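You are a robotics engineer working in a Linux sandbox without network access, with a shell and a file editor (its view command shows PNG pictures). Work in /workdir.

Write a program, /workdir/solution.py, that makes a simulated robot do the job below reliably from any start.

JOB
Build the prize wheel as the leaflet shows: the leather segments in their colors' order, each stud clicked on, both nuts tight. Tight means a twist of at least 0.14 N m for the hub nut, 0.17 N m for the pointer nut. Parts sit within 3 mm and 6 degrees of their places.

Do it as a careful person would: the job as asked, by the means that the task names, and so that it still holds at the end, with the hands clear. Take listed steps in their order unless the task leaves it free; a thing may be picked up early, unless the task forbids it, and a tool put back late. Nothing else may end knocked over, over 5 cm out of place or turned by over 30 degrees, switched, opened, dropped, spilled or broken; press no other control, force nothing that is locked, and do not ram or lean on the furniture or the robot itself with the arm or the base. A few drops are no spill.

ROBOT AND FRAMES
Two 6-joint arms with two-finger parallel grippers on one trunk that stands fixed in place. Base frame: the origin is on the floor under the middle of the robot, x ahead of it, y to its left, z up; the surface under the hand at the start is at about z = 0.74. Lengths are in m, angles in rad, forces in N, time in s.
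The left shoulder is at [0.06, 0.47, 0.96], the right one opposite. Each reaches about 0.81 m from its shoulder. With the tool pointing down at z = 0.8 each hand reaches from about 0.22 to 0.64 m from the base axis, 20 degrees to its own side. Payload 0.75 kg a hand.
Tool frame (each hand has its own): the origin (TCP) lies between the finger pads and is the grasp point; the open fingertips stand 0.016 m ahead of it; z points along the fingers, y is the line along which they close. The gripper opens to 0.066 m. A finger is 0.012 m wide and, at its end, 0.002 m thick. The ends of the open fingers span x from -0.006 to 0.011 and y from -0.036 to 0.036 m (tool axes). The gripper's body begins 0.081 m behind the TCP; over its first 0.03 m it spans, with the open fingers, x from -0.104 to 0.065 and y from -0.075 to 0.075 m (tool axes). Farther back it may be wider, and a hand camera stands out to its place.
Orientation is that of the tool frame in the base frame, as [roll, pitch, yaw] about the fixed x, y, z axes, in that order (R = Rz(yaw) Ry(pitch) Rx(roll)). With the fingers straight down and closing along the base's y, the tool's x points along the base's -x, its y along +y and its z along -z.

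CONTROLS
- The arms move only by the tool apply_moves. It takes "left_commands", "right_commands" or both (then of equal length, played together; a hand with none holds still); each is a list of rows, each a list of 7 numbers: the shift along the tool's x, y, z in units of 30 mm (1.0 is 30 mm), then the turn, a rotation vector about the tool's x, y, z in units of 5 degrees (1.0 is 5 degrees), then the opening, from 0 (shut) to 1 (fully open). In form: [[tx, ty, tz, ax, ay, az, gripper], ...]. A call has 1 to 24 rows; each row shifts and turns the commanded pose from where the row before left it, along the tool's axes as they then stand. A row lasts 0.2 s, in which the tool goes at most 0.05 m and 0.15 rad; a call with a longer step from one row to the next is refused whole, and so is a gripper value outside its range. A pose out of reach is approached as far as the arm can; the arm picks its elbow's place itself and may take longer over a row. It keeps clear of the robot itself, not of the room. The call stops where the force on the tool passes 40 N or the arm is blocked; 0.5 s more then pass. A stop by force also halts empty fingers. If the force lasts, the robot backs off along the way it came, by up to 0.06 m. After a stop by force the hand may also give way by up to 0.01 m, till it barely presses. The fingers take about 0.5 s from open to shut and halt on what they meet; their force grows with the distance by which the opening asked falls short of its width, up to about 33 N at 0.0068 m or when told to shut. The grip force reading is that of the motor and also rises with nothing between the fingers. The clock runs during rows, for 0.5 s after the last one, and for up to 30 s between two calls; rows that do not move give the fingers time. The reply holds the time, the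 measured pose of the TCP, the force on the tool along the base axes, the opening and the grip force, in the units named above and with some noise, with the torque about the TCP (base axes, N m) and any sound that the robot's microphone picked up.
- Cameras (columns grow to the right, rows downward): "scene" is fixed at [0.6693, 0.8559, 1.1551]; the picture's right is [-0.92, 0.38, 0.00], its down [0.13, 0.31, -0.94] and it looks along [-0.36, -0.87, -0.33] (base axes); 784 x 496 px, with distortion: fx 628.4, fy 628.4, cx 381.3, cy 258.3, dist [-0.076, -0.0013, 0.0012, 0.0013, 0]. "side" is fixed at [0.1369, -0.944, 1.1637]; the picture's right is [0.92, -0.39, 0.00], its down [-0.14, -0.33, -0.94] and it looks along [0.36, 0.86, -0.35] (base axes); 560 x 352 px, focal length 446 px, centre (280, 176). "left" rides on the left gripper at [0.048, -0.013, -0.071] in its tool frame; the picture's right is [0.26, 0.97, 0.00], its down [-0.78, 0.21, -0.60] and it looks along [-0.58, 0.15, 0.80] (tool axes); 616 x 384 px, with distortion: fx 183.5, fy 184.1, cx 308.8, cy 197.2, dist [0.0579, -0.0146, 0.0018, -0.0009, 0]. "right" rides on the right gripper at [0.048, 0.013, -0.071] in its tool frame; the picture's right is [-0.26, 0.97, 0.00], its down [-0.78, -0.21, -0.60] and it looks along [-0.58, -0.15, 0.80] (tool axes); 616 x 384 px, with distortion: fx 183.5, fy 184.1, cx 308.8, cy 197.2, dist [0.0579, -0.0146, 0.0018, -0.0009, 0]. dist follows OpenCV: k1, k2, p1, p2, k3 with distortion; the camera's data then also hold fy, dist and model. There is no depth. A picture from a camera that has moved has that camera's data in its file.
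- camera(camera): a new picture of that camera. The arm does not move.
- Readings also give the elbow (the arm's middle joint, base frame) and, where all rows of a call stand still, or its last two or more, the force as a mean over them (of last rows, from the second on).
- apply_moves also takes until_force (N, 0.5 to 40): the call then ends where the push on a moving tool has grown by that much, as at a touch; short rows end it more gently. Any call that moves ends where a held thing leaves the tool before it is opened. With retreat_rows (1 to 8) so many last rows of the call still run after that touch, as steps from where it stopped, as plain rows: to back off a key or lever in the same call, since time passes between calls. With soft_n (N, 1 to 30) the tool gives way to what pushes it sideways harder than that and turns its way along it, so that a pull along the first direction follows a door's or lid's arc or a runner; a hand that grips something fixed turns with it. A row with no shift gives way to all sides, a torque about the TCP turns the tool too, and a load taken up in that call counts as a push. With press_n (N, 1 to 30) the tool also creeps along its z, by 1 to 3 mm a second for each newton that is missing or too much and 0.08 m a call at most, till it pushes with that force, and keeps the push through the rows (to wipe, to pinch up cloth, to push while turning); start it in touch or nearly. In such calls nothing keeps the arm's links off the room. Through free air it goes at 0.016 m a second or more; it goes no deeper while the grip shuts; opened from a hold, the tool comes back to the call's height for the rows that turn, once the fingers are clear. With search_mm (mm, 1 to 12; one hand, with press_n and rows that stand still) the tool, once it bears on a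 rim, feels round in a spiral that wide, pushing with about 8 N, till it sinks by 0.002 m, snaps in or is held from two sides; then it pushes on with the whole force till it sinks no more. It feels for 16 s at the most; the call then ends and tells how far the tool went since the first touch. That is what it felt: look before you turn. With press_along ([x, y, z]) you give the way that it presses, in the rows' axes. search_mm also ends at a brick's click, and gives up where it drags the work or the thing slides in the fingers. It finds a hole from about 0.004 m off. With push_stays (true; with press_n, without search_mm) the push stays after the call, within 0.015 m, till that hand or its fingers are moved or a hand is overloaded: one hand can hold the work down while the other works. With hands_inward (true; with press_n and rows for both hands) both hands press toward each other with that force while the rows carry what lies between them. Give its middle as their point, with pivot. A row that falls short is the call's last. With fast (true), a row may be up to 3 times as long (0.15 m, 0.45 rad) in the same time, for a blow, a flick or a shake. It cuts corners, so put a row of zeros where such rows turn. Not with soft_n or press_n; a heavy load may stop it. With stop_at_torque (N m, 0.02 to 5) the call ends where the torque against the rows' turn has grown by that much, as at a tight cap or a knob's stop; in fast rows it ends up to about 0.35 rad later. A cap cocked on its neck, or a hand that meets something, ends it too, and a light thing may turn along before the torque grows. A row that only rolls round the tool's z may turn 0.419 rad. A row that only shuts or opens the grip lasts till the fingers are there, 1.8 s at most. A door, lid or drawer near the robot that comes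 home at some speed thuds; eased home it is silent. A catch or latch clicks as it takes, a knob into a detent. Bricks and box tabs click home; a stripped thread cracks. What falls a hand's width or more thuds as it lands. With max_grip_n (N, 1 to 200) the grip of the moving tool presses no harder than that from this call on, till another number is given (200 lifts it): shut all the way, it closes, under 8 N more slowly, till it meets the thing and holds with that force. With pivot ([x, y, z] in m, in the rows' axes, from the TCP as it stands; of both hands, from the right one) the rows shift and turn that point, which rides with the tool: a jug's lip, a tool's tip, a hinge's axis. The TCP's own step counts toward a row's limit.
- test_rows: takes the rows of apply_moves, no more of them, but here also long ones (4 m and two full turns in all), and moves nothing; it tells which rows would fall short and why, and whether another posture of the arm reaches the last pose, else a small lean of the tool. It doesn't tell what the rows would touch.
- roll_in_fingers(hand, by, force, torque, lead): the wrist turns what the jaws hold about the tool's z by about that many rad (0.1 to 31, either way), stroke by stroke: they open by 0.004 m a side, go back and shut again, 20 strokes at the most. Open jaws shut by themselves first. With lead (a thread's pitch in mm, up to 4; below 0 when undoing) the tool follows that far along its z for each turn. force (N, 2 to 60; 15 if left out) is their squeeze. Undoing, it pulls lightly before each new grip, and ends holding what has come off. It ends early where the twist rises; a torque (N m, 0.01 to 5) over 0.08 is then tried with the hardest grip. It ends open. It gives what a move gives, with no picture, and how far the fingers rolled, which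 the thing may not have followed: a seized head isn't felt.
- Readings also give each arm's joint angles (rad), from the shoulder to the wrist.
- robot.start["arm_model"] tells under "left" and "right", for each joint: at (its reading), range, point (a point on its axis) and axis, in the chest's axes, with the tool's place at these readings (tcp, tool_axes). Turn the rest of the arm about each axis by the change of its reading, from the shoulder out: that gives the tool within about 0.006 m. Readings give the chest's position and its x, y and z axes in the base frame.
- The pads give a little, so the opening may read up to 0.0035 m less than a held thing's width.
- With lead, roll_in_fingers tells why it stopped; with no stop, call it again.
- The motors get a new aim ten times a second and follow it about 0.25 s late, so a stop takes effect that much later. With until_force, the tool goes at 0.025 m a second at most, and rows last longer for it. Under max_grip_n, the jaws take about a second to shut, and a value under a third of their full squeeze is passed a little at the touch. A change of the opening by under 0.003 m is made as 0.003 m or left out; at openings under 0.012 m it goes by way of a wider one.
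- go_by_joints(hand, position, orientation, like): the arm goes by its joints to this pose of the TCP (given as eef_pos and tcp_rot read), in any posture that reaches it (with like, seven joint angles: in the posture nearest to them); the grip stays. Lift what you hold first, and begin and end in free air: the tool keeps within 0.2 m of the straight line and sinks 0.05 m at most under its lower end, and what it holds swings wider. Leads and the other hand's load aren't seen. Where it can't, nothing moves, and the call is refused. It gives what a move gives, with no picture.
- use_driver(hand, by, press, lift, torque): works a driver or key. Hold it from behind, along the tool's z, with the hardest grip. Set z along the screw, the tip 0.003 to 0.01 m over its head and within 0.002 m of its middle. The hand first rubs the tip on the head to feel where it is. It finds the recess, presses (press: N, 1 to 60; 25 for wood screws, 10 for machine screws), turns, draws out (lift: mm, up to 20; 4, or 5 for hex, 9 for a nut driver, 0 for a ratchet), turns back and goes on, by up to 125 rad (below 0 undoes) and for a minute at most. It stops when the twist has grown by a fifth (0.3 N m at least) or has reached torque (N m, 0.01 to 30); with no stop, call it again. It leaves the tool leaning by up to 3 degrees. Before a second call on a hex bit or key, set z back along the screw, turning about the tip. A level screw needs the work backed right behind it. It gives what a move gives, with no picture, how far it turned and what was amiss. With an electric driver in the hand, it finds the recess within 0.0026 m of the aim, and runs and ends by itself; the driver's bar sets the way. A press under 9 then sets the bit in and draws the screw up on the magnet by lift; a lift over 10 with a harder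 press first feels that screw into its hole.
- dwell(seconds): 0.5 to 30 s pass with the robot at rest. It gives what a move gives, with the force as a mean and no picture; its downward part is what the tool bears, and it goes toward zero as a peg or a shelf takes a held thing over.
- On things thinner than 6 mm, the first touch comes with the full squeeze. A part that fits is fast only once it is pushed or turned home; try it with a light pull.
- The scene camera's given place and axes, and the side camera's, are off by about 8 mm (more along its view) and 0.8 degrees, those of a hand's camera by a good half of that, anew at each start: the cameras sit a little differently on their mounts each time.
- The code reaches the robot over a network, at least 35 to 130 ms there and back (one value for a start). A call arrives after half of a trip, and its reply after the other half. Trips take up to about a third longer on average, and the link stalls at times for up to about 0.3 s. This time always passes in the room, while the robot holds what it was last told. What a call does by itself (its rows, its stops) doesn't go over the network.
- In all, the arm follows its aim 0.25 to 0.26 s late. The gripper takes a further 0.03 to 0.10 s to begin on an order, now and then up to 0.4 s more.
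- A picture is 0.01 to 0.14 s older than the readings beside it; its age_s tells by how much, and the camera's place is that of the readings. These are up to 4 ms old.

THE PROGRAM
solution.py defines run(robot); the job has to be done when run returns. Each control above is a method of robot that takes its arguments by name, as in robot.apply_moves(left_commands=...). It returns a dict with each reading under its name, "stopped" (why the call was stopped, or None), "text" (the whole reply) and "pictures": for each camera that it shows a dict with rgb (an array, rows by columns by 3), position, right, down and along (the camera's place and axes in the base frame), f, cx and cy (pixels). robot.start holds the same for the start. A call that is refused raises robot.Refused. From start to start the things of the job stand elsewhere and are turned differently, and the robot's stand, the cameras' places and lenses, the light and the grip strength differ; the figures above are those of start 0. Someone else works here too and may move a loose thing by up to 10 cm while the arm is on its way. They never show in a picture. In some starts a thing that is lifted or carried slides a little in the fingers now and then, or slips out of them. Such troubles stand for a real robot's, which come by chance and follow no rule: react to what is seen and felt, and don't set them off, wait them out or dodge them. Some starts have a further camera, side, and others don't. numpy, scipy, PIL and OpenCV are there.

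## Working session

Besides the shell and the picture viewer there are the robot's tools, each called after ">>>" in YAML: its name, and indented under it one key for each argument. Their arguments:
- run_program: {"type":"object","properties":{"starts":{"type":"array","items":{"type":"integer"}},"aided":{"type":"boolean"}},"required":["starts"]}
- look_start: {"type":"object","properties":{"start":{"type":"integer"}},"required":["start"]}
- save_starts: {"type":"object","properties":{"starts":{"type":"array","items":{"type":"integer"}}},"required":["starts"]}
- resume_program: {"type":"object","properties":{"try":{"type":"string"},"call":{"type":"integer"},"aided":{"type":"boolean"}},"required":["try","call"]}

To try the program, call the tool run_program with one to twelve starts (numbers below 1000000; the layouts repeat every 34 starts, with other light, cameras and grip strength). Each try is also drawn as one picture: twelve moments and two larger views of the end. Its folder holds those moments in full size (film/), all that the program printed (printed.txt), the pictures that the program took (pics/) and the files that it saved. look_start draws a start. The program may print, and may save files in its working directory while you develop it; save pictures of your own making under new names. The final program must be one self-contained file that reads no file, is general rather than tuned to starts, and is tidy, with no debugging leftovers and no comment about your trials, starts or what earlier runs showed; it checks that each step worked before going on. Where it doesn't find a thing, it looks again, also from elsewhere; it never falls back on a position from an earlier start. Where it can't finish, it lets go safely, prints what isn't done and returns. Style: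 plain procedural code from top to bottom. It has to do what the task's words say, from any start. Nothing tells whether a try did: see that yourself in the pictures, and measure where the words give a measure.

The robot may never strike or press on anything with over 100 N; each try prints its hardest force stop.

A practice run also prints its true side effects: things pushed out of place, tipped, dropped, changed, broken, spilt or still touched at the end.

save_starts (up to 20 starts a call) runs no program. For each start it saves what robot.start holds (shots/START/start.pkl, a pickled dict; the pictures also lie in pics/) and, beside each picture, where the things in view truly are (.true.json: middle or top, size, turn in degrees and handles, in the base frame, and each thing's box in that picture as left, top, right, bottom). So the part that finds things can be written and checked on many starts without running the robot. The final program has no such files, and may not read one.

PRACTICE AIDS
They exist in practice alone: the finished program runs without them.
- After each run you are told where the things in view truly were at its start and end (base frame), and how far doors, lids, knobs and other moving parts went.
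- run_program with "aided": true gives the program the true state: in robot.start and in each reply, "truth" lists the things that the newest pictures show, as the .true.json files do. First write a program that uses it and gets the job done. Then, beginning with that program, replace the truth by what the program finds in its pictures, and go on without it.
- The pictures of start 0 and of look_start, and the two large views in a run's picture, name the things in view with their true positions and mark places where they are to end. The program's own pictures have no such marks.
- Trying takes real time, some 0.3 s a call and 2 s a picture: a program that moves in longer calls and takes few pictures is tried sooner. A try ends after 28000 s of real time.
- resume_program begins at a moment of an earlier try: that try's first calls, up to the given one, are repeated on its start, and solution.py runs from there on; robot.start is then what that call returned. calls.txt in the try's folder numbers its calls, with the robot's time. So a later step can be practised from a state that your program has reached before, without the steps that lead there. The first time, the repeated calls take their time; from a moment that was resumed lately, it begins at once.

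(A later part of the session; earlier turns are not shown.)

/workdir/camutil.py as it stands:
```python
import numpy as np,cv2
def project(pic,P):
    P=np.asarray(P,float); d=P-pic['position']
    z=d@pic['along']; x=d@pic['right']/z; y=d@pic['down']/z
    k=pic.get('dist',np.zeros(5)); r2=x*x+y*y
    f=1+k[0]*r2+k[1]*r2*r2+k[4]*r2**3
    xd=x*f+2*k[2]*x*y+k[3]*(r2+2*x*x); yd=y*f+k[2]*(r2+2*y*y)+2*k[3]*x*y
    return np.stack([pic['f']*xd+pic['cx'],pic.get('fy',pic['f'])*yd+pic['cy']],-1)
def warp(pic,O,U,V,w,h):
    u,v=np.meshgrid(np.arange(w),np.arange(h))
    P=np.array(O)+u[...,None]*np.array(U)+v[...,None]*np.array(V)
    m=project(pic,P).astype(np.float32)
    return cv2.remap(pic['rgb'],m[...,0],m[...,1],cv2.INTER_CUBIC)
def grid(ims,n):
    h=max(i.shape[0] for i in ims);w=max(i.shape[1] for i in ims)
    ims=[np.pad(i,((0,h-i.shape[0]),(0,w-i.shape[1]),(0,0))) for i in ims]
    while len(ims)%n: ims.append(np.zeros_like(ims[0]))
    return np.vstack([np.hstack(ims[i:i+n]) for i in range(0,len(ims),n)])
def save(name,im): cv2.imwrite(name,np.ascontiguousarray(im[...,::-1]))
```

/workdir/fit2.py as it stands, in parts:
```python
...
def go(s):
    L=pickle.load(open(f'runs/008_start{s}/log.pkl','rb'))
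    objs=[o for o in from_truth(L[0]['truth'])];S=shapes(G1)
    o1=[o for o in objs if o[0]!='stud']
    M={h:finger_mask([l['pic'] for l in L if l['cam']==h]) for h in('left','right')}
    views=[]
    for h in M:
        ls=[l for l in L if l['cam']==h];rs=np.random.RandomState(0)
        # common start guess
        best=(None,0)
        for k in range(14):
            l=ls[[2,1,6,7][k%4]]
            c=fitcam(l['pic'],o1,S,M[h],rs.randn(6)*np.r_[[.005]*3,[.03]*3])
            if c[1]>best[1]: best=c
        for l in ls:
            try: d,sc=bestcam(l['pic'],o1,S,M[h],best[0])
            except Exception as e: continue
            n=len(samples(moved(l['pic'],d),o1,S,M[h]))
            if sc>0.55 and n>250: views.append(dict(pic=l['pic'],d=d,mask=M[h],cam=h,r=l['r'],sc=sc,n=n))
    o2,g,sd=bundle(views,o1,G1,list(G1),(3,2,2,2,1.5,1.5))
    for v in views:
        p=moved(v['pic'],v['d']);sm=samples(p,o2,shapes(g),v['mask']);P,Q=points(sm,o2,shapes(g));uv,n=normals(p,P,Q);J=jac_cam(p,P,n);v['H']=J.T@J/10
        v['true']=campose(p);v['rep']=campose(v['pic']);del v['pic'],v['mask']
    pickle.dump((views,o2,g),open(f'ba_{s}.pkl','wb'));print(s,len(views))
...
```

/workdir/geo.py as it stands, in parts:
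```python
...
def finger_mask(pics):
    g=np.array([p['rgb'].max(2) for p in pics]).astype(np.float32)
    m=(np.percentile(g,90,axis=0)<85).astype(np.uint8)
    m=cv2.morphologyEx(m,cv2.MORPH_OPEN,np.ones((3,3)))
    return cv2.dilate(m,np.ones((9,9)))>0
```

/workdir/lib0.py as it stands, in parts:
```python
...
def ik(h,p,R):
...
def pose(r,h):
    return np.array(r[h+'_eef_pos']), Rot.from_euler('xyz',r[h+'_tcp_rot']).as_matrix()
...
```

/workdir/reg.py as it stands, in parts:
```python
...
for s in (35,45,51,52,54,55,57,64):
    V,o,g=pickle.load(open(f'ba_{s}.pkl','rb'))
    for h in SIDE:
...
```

View /workdir/v/a.png

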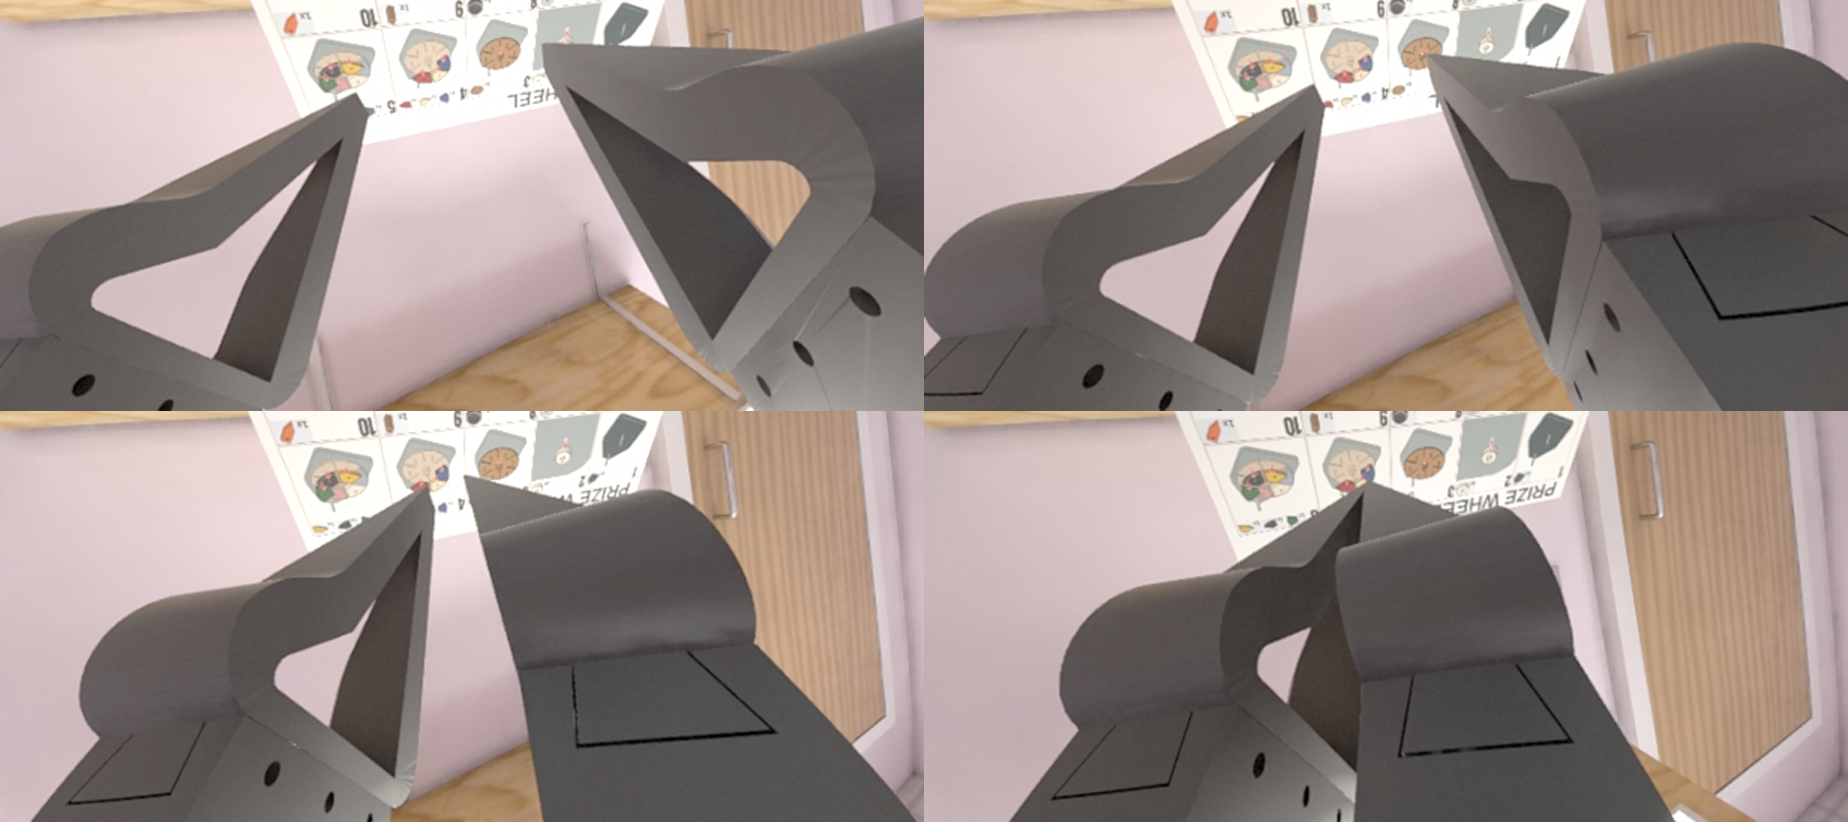

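```bash
cd /workdir && cat an1.py | head -40; python3 - <<'E'
import pickle,numpy as np
from lib0 import *
L=pickle.load(open('runs/007_start0/log.pkl','rb'))
print(len(L),type(L[0]),L[0] if not isinstance(L[0],dict) else {k:(v if k!='r' else '..') for k,v in L[0].items()})
E
```

```text
from lib0 import *
import sys
from camutil import grid
ims=[]
for run in ('007_start0','007_start26'):
    D=pickle.load(open(f'runs/{run}/log.pkl','rb'))
    qc=np.array([ik(h,*c) for h,c,r in D]);qm=np.array([np.delete(r[h+'_joint angles'],2) for h,c,r in D])
    qp=np.array([ik(h,*pose(r,h)) for h,c,r in D])
    print('pose-ik vs joints',np.std(qp-qm,0)*1e3,np.mean(qp-qm,0)*1e3)
    for j in range(6):
        im=np.full((260,300,3),255,np.uint8)
        for b,col in enumerate([(255,0,0),(0,150,0),(0,0,255),(0,0,0)]):
            s=slice(b*48,b*48+48);x=qc[s,j]-qc[s,j].mean();y=qm[s,j]-qc[s,j]
            if b==0 or b==3:
              pts=np.c_[np.arange(48)*6+5,130-y*5000].astype(np.int32);cv2.polylines(im,[pts],False,col)
            if b==0:
              pts=np.c_[np.arange(48)*6+5,130-x*2500].astype(np.int32);cv2.polylines(im,[pts],False,(180,180,180))
        cv2.line(im,(0,130),(300,130),(200,200,200));ims.append(im)
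    if run=='007_start0':
        for k in list(range(0,16))+[44,45,46,47]: print(np.round((qc[k]-qc[k-1])*1e3,1),np.round((qm[k]-qm[k-1])*1e3,1),np.round((qm[k]-qc[k])*1e3,1),D[k][2]['right_ft_force'])
cv2.imwrite('v/a.png',grid(ims,6)[...,::-1])
192 <class 'tuple'> ('right', (array([ 0.4189, -0.2182,  0.9289]), array([[-0.8182, -0.5749, -0.0029],
       [-0.5749,  0.8182, -0.0104],
       [ 0.0084, -0.0068, -0.9999]])), {'stopped': None, 'text': "time: 4.7\nleft_eef_pos: [0.3508, 0.3476, 0.9979]\nleft_tcp_rot: [-3.129, 0.0, 2.796]\nleft_ft_force: [7.3, -4.2, 0.9]\nleft_wrist_torque: [0.11, 0.06, 0.06]\nleft_grip_width: 0.066\nleft_grasp_force: 0.1\nleft_joint angles: [0.391, -0.12, 0.0, 1.918, 0.012, 1.344, 0.042]\nleft_elbow: [0.0812, 0.461, 1.2648]\nright_eef_pos: [0.4173, -0.2192, 0.928]\nright_tcp_rot: [3.133, -0.012, -2.534]\nright_ft_force: [-9.0, -5.8, -1.9]\nright_wrist_torque: [0.07, -0.06, -0.11]\nright_grip_width: 0.066\nright_grasp_force: 0.1\nright_joint angles: [0.607, 0.335, 0.0, 1.562, 0.009, 1.258, -0.003]\nright_elbow: [0.1871, -0.3821, 1.2239]\nright joints allow a turn about the tool's z of: [2.967, -2.967]\nchest position: [-0.0001, 0.0001, 0.96]\nchest axes: [[1.0, 0.0, 0.0], [0.0, 1.0, 0.0], [0.0, 0.0, 1.0]]", 'time': 4.7, 'left_eef_pos': [0.3508, 0.3476, 0.9979], 'left_tcp_rot': [-3.129, 0.0, 2.796], 'left_ft_force': [7.3, -4.2, 0.9], 'left_wrist_torque': [0.11, 0.06, 0.06], 'left_grip_width': 0.066, 'left_grasp_force': 0.1, 'left_joint angles': [0.391, -0.12, 0.0, 1.918, 0.012, 1.344, 0.042], 'left_elbow': [0.0812, 0.461, 1.2648], 'right_eef_pos': [0.4173, -0.2192, 0.928], 'right_tcp_rot': [3.133, -0.012, -2.534], 'right_ft_force': [-9.0, -5.8, -1.9], 'right_wrist_torque': [0.07, -0.06, -0.11], 'right_grip_width': 0.066, 'right_grasp_force': 0.1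, 'right_joint angles': [0.607, 0.335, 0.0, 1.562, 0.009, 1.258, -0.003], 'right_elbow': [0.1871, -0.3821, 1.2239], "right joints allow a turn about the tool's z of": [2.967, -2.967], 'chest position': [-0.0001, 0.0001, 0.96], 'chest axes': [[1.0, 0.0, 0.0], [0.0, 1.0, 0.0], [0.0, 0.0, 1.0]]})
```

```bash
cd /workdir && cat > mos.py <<'E'
import pickle,numpy as np,cv2
from geo import *
out=[]
for s in (35,45,51,52,54,55,57,64):
    V,o,g=pickle.load(open(f'ba_{s}.pkl','rb'));L=pickle.load(open(f'runs/008_start{s}/log.pkl','rb'))
    M={h:finger_mask([l['pic'] for l in L if l['cam']==h]) for h in('left','right')}
    acc=np.zeros((350,650,3));W=np.zeros((350,650))+1e-9
    for v in V:
        l=[l for l in L if l['r']['time']==v['r']['time']][0]
        p=dict(l['pic'],position=v['true'][0],right=v['true'][1][:,0],down=v['true'][1][:,1],along=v['true'][1][:,2])
        u,w=np.meshgrid(np.arange(650),np.arange(350));P=np.stack([0.85-w*0.002,0.6-u*0.002,0*u+0.752],-1)
        m=project(p,P).astype(np.float32);D=P-p['position'];c=(D@p['along'])/np.linalg.norm(D,axis=2)
        ok=cv2.remap((~M[v['cam']]).astype(np.float32),m[...,0],m[...,1],cv2.INTER_LINEAR)*(c>0.45)
        wt=ok*(-D[...,2]/np.linalg.norm(D,axis=2))**30
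        acc+=cv2.remap(p['rgb'],m[...,0],m[...,1],cv2.INTER_LINEAR)*wt[...,None];W+=wt
    im=(acc/W[...,None]).astype(np.uint8);pl=[t for t in L[0]['truth'] if 'plinth' in t['name']][0]['centre']
    f=lambda x,y:(int(round((0.6-y)/0.002)),int(round((0.85-x)/0.002)))
    cv2.rectangle(im,f(pl[0]+0.18,pl[1]+0.4),f(pl[0]-0.18,pl[1]-0.4),(255,0,0),1);cv2.putText(im,f'{s} {pl}',(5,20),0,0.5,(255,255,255),1)
    out.append(im)
save('v/a.png',grid(out,3))
E
python3 mos.py
```

```text
(no output)
```

View /workdir/v/a.png

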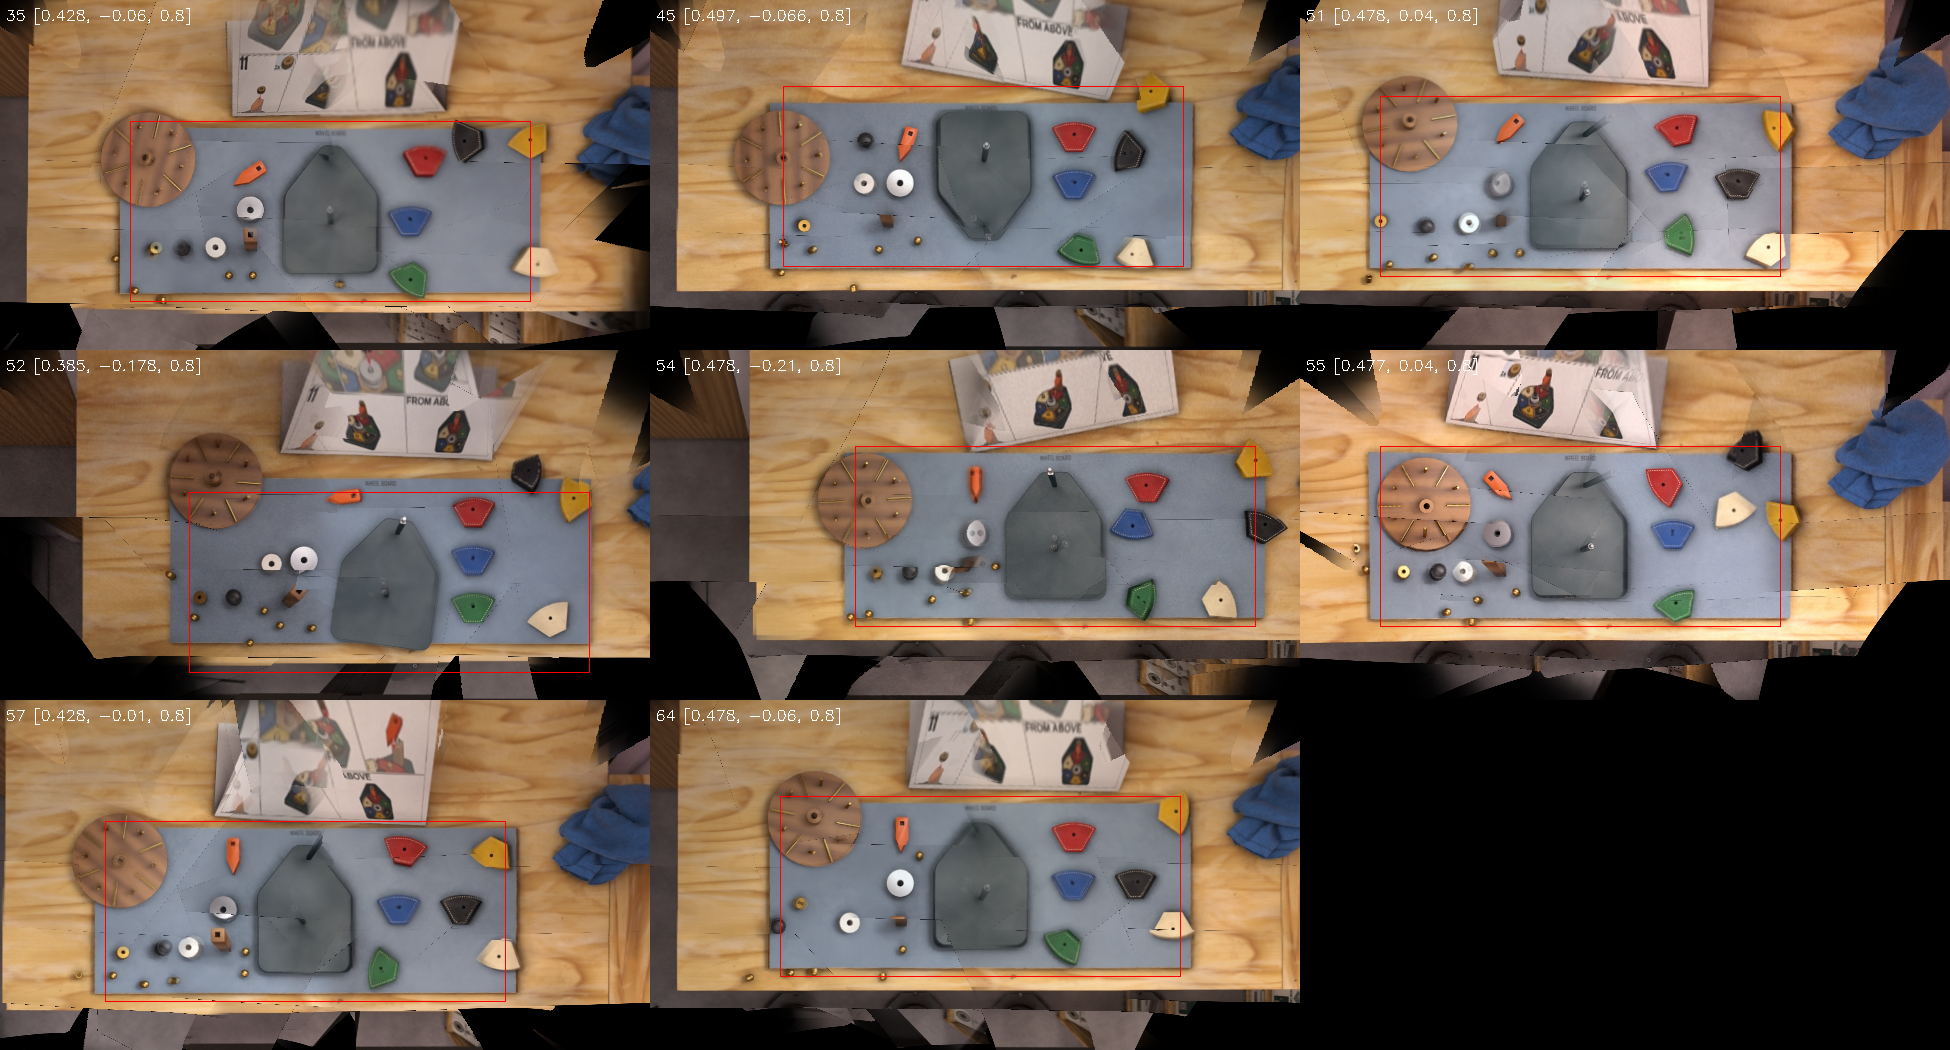

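```bash
cd /workdir && python3 an1.py
```

```text
pose-ik vs joints [0.7249 0.8757 1.3144 1.1656 1.1426 1.143 ] [-0.0096 -0.1132  0.3197  0.06   -1.0181  0.6523]
[ -54.8 -323.4  449.3   50.1  524.1   -1.5] [ -61. -351.  454.   49.  518.  -10.] [-7.8 -2.4  7.  16.1  0.5 -7.5] [-9.0, -5.8, -1.9]
[ 4.9  3.7 -4.9 -2.6  7.3  1.9] [ 6.  0. -2. -9.  7.  1.] [-6.7 -6.1  9.9  9.7  0.2 -8.4] [-8.6, -6.7, -1.1]
[ 3.6  2.  -3.2 -0.8  2.6  1.6] [ 1.  4. -3. -2.  2.  2.] [-9.4 -4.1 10.1  8.5 -0.4 -7.9] [-8.1, -6.2, -1.5]
[11.3 11.4  6.5  6.2 -7.  11.3] [11.  8. -2.  9. -7.  9.] [ -9.6  -7.4   1.5  11.3  -0.4 -10.2] [-1.6, -3.1, 2.4]
[ 3.1  6.1  6.3  3.9 -5.3  5.1] [ 5.  7.  0.  3. -5.  1.] [ -7.8  -6.5  -4.7  10.4  -0.1 -14.3] [1.9, 0.2, 3.3]
[ 2.4  5.3  1.4  3.1 -5.2  4.1] [ 4.  6.  2.  0. -5.  6.] [ -6.1  -5.8  -4.1   7.2   0.1 -12.4] [2.5, 0.0, 3.8]
[  8.7 -11.5   7.8   7.7  -6.8   6.1] [7. 0. 2. 9. 0. 3.] [ -7.8   5.6  -9.9   8.5   6.9 -15.5] [5.2, 2.0, 2.0]
[ 6.5 -4.2  3.2  4.6 -1.6  4. ] [  7.   0.  12.   4. -11.   7.] [ -7.3   9.8  -1.1   7.9  -2.5 -12.5] [7.9, 5.1, -1.0]
[-2.  -2.8  2.4  1.3 -0.9  3. ] [0. 0. 0. 5. 0. 4.] [ -5.2  12.7  -3.5  11.6  -1.6 -11.6] [7.0, 3.3, -1.2]
[-10.   -9.1 -11.7   9.5  11.4  -6.8] [ 0. -2.  0.  7. 14.  0.] [ 4.8 19.8  8.2  9.1  1.  -4.7] [-1.2, -0.3, -5.3]
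[-3.1 -7.7 -6.   3.2 10.8 -3.3] [ -2.  -7. -11.   2.  16.   0.] [ 5.9 20.5  3.2  8.   6.2 -1.5] [-0.6, 0.5, -5.4]
[-2.5 -6.  -5.5  2.2  8.6 -1.6] [ -4. -12.  -3.   1.   0.   0.] [ 4.4 14.5  5.7  6.8 -2.4  0.1] [3.2, 4.0, -3.2]
[-11.8 -10.   -9.7   6.7 -11.7  -8.7] [-14.  -4. -11.  11.  -2. -13.] [ 2.2 20.4  4.4 11.1  7.3 -4.2] [1.8, 3.2, -3.3]
[-7.8 -5.3 -3.8  6.2 -7.7 -1.8] [-5. -5. -3.  3. -9. -3.] [ 5.  20.7  5.2  7.9  6.  -5.4] [-0.9, 1.3, -4.8]
[-5.4 -2.4 -2.4  5.6 -3.7 -1.6] [-7. -4. -2.  6. -5.  0.] [ 3.4 19.1  5.6  8.3  4.8 -3.8] [-2.7, 1.2, -5.0]
[-10.1 -12.   -7.   -6.8  11.6 -10.2] [ -9. -14.  -2.  -6.   5.  -7.] [ 4.5 17.1 10.6  9.1 -1.8 -0.6] [0.9, 0.6, -5.0]
[ 1.9 -3.6  3.8 -2.1 -1.2  2.4] [ 2. -4.  1.  0.  0.  4.] [-9.  18.4 -9.2 12.4  4.8 -9. ] [9.4, 6.2, 0.2]
[0. 0. 0. 0. 0. 0.] [0. 0. 0. 0. 0. 0.] [-9.  18.4 -9.2 12.4  4.8 -9. ] [9.9, 5.4, 0.5]
[0. 0. 0. 0. 0. 0.] [ 0.  0.  2. -1.  0.  0.] [-9.  18.4 -7.2 11.4  4.8 -9. ] [9.5, 5.1, -0.4]
[0. 0. 0. 0. 0. 0.] [ 2. -1.  0.  0.  0.  0.] [-7.  17.4 -7.2 11.4  4.8 -9. ] [8.7, 4.8, -0.2]
pose-ik vs joints [0.7511 0.8502 1.1392 1.1777 1.2129 1.176 ] [ 0.0415  0.0116  0.2127  0.1381 -1.0087  0.8483]
```

View /workdir/v/a.png

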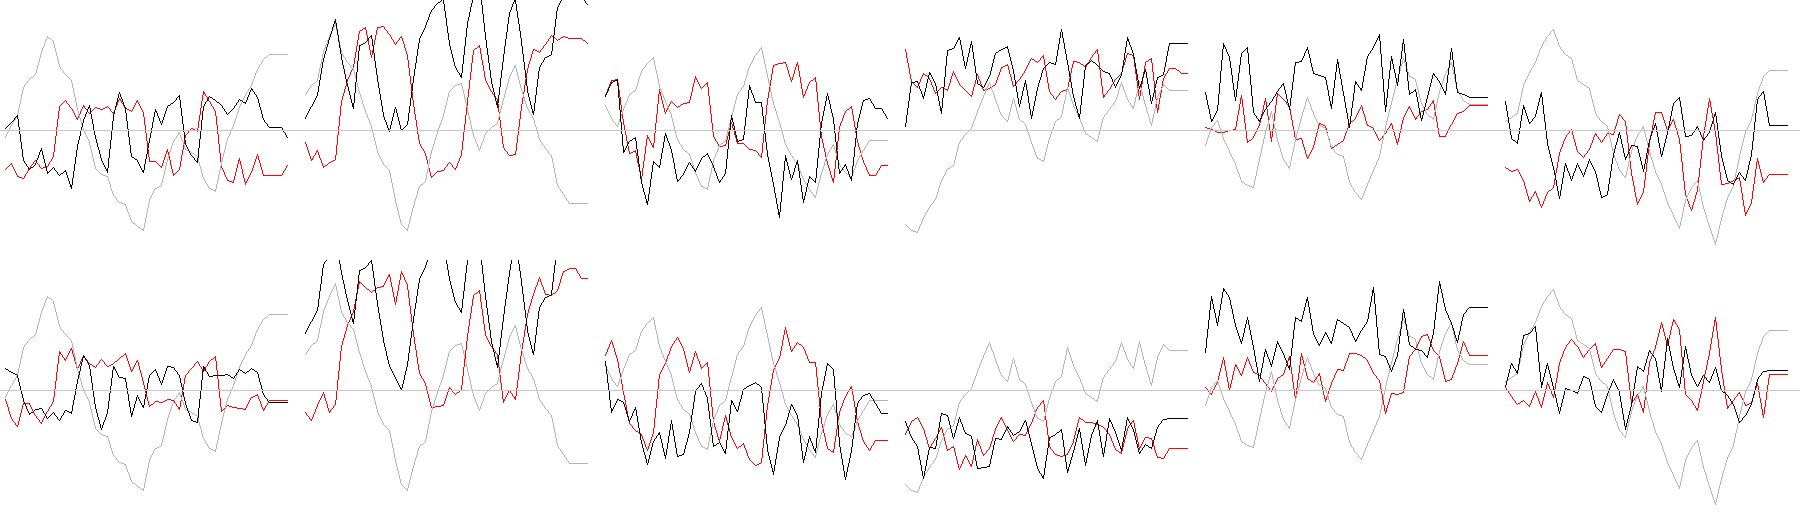

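```bash
cd /workdir && python3 - <<'E'
from lib0 import *
D=pickle.load(open('runs/007_start0/log.pkl','rb'))
for b in range(4):
  for k in range(44,48): print(D[b*48+k][2][D[b*48+k][0]+'_eef_pos'],D[b*48+k][2][D[b*48+k][0]+'_tcp_rot'],end=' ')
  print()
qc=np.array([ik(h,*c) for h,c,r in D]);qp=np.array([ik(h,*pose(r,h)) for h,c,r in D])
for k in range(96+1,96+30):
    h,c,r=D[k];print(np.round((qc[k]-qc[k-1])*1e3).astype(int),np.round((qp[k]-qp[k-1])*1e3).astype(int),np.round((qp[k]-qc[k])*1e3).astype(int),((pose(r,h)[0]-c[0])*1e3).round(1), round(r['time']-D[k-1][2]['time'],2))
E
```

```text
[0.4078, -0.1978, 0.9464] [3.086, 0.017, -2.536] [0.4075, -0.1979, 0.9464] [3.086, 0.017, -2.534] [0.4073, -0.1979, 0.9465] [3.086, 0.016, -2.534] [0.4069, -0.198, 0.9466] [3.086, 0.016, -2.534] 
[0.4446, -0.1009, 0.898] [3.065, -0.03, -1.457] [0.4443, -0.101, 0.8982] [3.063, -0.03, -1.457] [0.4443, -0.101, 0.8983] [3.063, -0.03, -1.457] [0.4442, -0.1009, 0.8985] [3.063, -0.03, -1.457] 
[0.3083, -0.4088, 0.9094] [-3.137, 0.009, 3.136] [0.308, -0.4088, 0.9092] [-3.137, 0.007, 3.136] [0.3076, -0.4088, 0.9092] [-3.137, 0.007, 3.136] [0.3074, -0.4088, 0.9091] [-3.137, 0.007, 3.136] 
[0.5667, -0.076, 0.9215] [-3.098, 0.604, -2.445] [0.567, -0.0757, 0.9222] [-3.098, 0.604, -2.445] [0.5672, -0.0757, 0.9231] [-3.098, 0.606, -2.445] [0.5674, -0.0755, 0.9236] [-3.098, 0.607, -2.445] 
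[ 4  3 -6 -5  4  5] [ 0  2  0 -4  4  3] [ -8  -9  13  25  -6 -24] [-3.4  1.3 -1. ] 0.8
[ 1  1 -2 -3  2  2] [-1  1  0  1  2 -1] [ -9  -9  14  29  -7 -27] [-3.8  1.4 -1.2] 0.7
[-12  -7  -9   6  11   7] [ 0  0 -9 -4 10 19] [  2  -2  15  18  -7 -15] [-4.7  2.4 -3.2] 0.8
[-7 -6 -3  4  4  6] [-6 -1 -3  2  6  6] [  3   3  14  16  -5 -15] [-5.2  2.2 -4.2] 0.8
[-6 -2 -3  1  4  4] [-6  1 -6  0 10  2] [  3   5  11  16   1 -17] [-5.2  2.2 -4. ] 0.8
[-12   8  -6 -12  11 -10] [-14   0  -3  -2   8  -4] [  2  -2  14  25  -1 -10] [-5.7  3.4 -2.9] 0.8
[-7  6 -5 -6 -9 -8] [-9  2 -8 -9 -5 -8] [  0  -6  11  22   3 -10] [-5.1  2.6 -1.4] 0.7
[-5  3 -4 -1 -7 -8] [ -6   3  -3  -2 -17  -8] [ -1  -6  12  21  -6 -10] [-3.6  2.7 -1.6] 1.0
[-8 11  9 -8 -7  8] [-4  6 -1 -7 -3  0] [  4 -12   2  22  -2 -18] [-0.8  4.6  2.4] 0.8
[-5  5  5 -4 -6  4] [-11   9   4  -1  -8   0] [ -2  -8   1  26  -4 -22] [0.1 4.  1.7] 0.8
[ 3  4  2 -2 -3  3] [ 0  1  5  0 -6  0] [ -4 -11   4  28  -7 -25] [-0.2  3.7  1.8] 0.8
[  9 -10  -7   9 -11 -10] [ 0  0 -1  1 -3  0] [-13   0   9  21   1 -15] [-3.7 -0.7 -2.3] 0.9
[ 7 -6 -4  8 -3 -6] [ 6 -2  0  5 -9 -3] [-13   4  14  18  -5 -12] [-4.1 -1.4 -4.5] 0.8
[ 7 -4 -1  7 -1 -5] [ 6 -4 -1  5  0 -2] [-14   4  14  17  -3  -9] [-4.4 -2.  -4.6] 0.8
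[ 11  -6  12   6  -8 -12] [ 10  -4   0  12  -7 -14] [-15   6   3  22  -2 -11] [-0.9 -0.4 -2.3] 0.7
[  2  -5  11   4  -3 -10] [ 7 -4  6  0 -4 -5] [-10   7  -2  18  -2  -6] [ 0.7  0.6 -1.3] 0.8
[ 1 -2 10  3 -2 -9] [  1  -5  12   3  -5 -12] [-11   3   0  18  -6 -10] [ 0.8  0.5 -0.8] 0.8
[ -9  -7 -12  -8  -7   7] [ 0 -4  0 -5  0 -4] [ -2   7  12  21   1 -21] [-5.5  1.6 -4.8] 0.8
[-2 -6 -8 -6 -4  6] [ 0 -5 -6 -6 -9  5] [  0   7  14  21  -4 -21] [-5.2  2.2 -5.3] 0.8
[-1 -5 -4 -5 -1  3] [  0  -6  -4 -10   3  15] [ 2  6 13 16  0 -9] [-5.7  1.6 -5.1] 0.8
[  8 -12  -8  12  10   8] [ -1 -14  -4  11   4   3] [ -7   3  17  15  -6 -14] [-5.  -0.9 -5.5] 0.8
[ 7 -8 -3 10  5  4] [ 1 -6 -6 17 10  1] [-14   6  15  22  -2 -17] [-4.8 -1.4 -5.5] 0.7
[ 3 -6 -1  8  2  3] [ 7 -7 -1  3  2  1] [-11   5  15  17  -2 -19] [-4.7 -1.5 -5.6] 0.8
[ 7 10 11 -9 12 -8] [ 7 -1  0 -5  7  1] [-11  -5   3  20  -7 -10] [0.2 0.5 0.4] 0.8
[ 5  7  4 -2  6 -7] [ 7  4 -1 -5  9 -4] [-9 -7 -2 17 -3 -7] [1.5 0.9 2.5] 0.8
[ 2  6  1 -1  2 -6] [ -1   2   5   0  -1 -10] [-12 -11   2  18  -6 -11] [1.1 0.1 2.5] 0.9
[10 -7 -9 -8  8  6] [ 9  5 -1 -5 16  2] [-14   1  10  21   2 -16] [-3.6 -1.1 -2.7] 0.8
[ 7 -6 -6 -6  3  2] [10 -1 -1 -9 -1  1] [-11   5  15  18  -2 -17] [-4.8 -1.4 -5.3] 0.7
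[ 4 -5 -2 -3  1  1] [ 6 -3 -3 -1  3  2] [ -9   8  14  20  -1 -15] [-5.1 -0.6 -5.7] 0.8
```

```bash
cd /workdir && python3 - <<'E'
import pickle,numpy as np
G=[pickle.load(open(f'ba_{s}.pkl','rb'))[2] for s in (35,45,51,52,54,55,57,64)]
print({k:(round(float(np.mean([g[k] for g in G])),2),round(float(np.std([g[k] for g in G])),2)) for k in G[0]})
from camutil import *
import cv2
ims=[]
for s,box in ((0,(330,340,500,470)),):
    d=pickle.load(open(f'shots/{s}/start.pkl','rb'));im=d['pictures']['scene']['rgb']
    ims.append(cv2.resize(im[box[1]:box[3],box[0]:box[2]],None,fx=5,fy=5,interpolation=cv2.INTER_CUBIC))
import json
best=[]
for s in range(34):
    d=pickle.load(open(f'shots/{s}/start.pkl','rb'))
    for c in ('scene','side'):
        if c not in d['pictures']: continue
        p=d['pictures'][c]
        for t in json.load(open(f'shots/{s}/pics/000_{c}.true.json'))['things']:
            if t['name']=='nylon bush': best.append((p['f']/np.linalg.norm(p['position']-t['centre']),s,c,t['centre']))
best.sort(reverse=True);print(best[:4])
for k,s,c,cen in best[:3]:
    p=pickle.load(open(f'shots/{s}/start.pkl','rb'))['pictures'][c];u=project(p,np.array(cen)+[-0.02,0.08,0]).astype(int)
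    ims.append(cv2.resize(cv2.getRectSubPix(p['rgb'],(230,170),(float(u[0]),float(u[1]))),None,fx=3.8,fy=3.8,interpolation=cv2.INTER_CUBIC))
save('v/a.png',grid(ims,2))
E
```

```text
{'pl_h': (18.98, 0.12), 'pl_sh': (59.57, 0.16), 'pl_nose': (24.98, 0.1), 'pl_rc': (19.7, 0.09), 'sp_r': (4.79, 0.05), 'sp_h': (79.2, 0.22), 'sp_t': (85.24, 0.18), 'th_r': (2.07, 0.11), 'pp_u': (125.42, 0.08), 'pp_w': (3.64, 0.05), 'pp_h': (87.26, 0.27), 'pp_t': (96.0, 0.0), 'd_h': (7.3, 0.12), 'd_br': (12.68, 0.03), 'd_hr': (5.33, 0.08), 'd_pr': (2.82, 0.05), 'd_pR': (66.29, 0.04), 'd_ph': (29.92, 0.14), 'd_r0': (42.62, 0.16), 'd_r1': (89.24, 0.06), 'd_rw': (0.98, 0.06), 'd_rh': (11.82, 0.16), 's_in': (34.95, 0.38), 's_wi': (16.74, 0.1), 's_wo': (42.78, 0.08), 's_hr': (3.05, 0.1), 'b_hr': (5.18, 0.11), 'c_hr': (5.53, 0.23), 'p_hw': (4.02, 0.07), 'a_back': (11.31, 0.11), 'a_wb': (11.54, 0.08), 'a_mid': (29.67, 0.17), 'a_hw': (4.04, 0.07)}
[(np.float64(802.7969504798053), 28, 'scene', [0.369, 0.218, 0.76]), (np.float64(762.4129182178515), 18, 'scene', [0.423, 0.058, 0.76]), (np.float64(759.9829414694817), 7, 'scene', [0.423, 0.162, 0.76]), (np.float64(752.4841971450629), 25, 'scene', [0.401, 0.245, 0.76])]
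```

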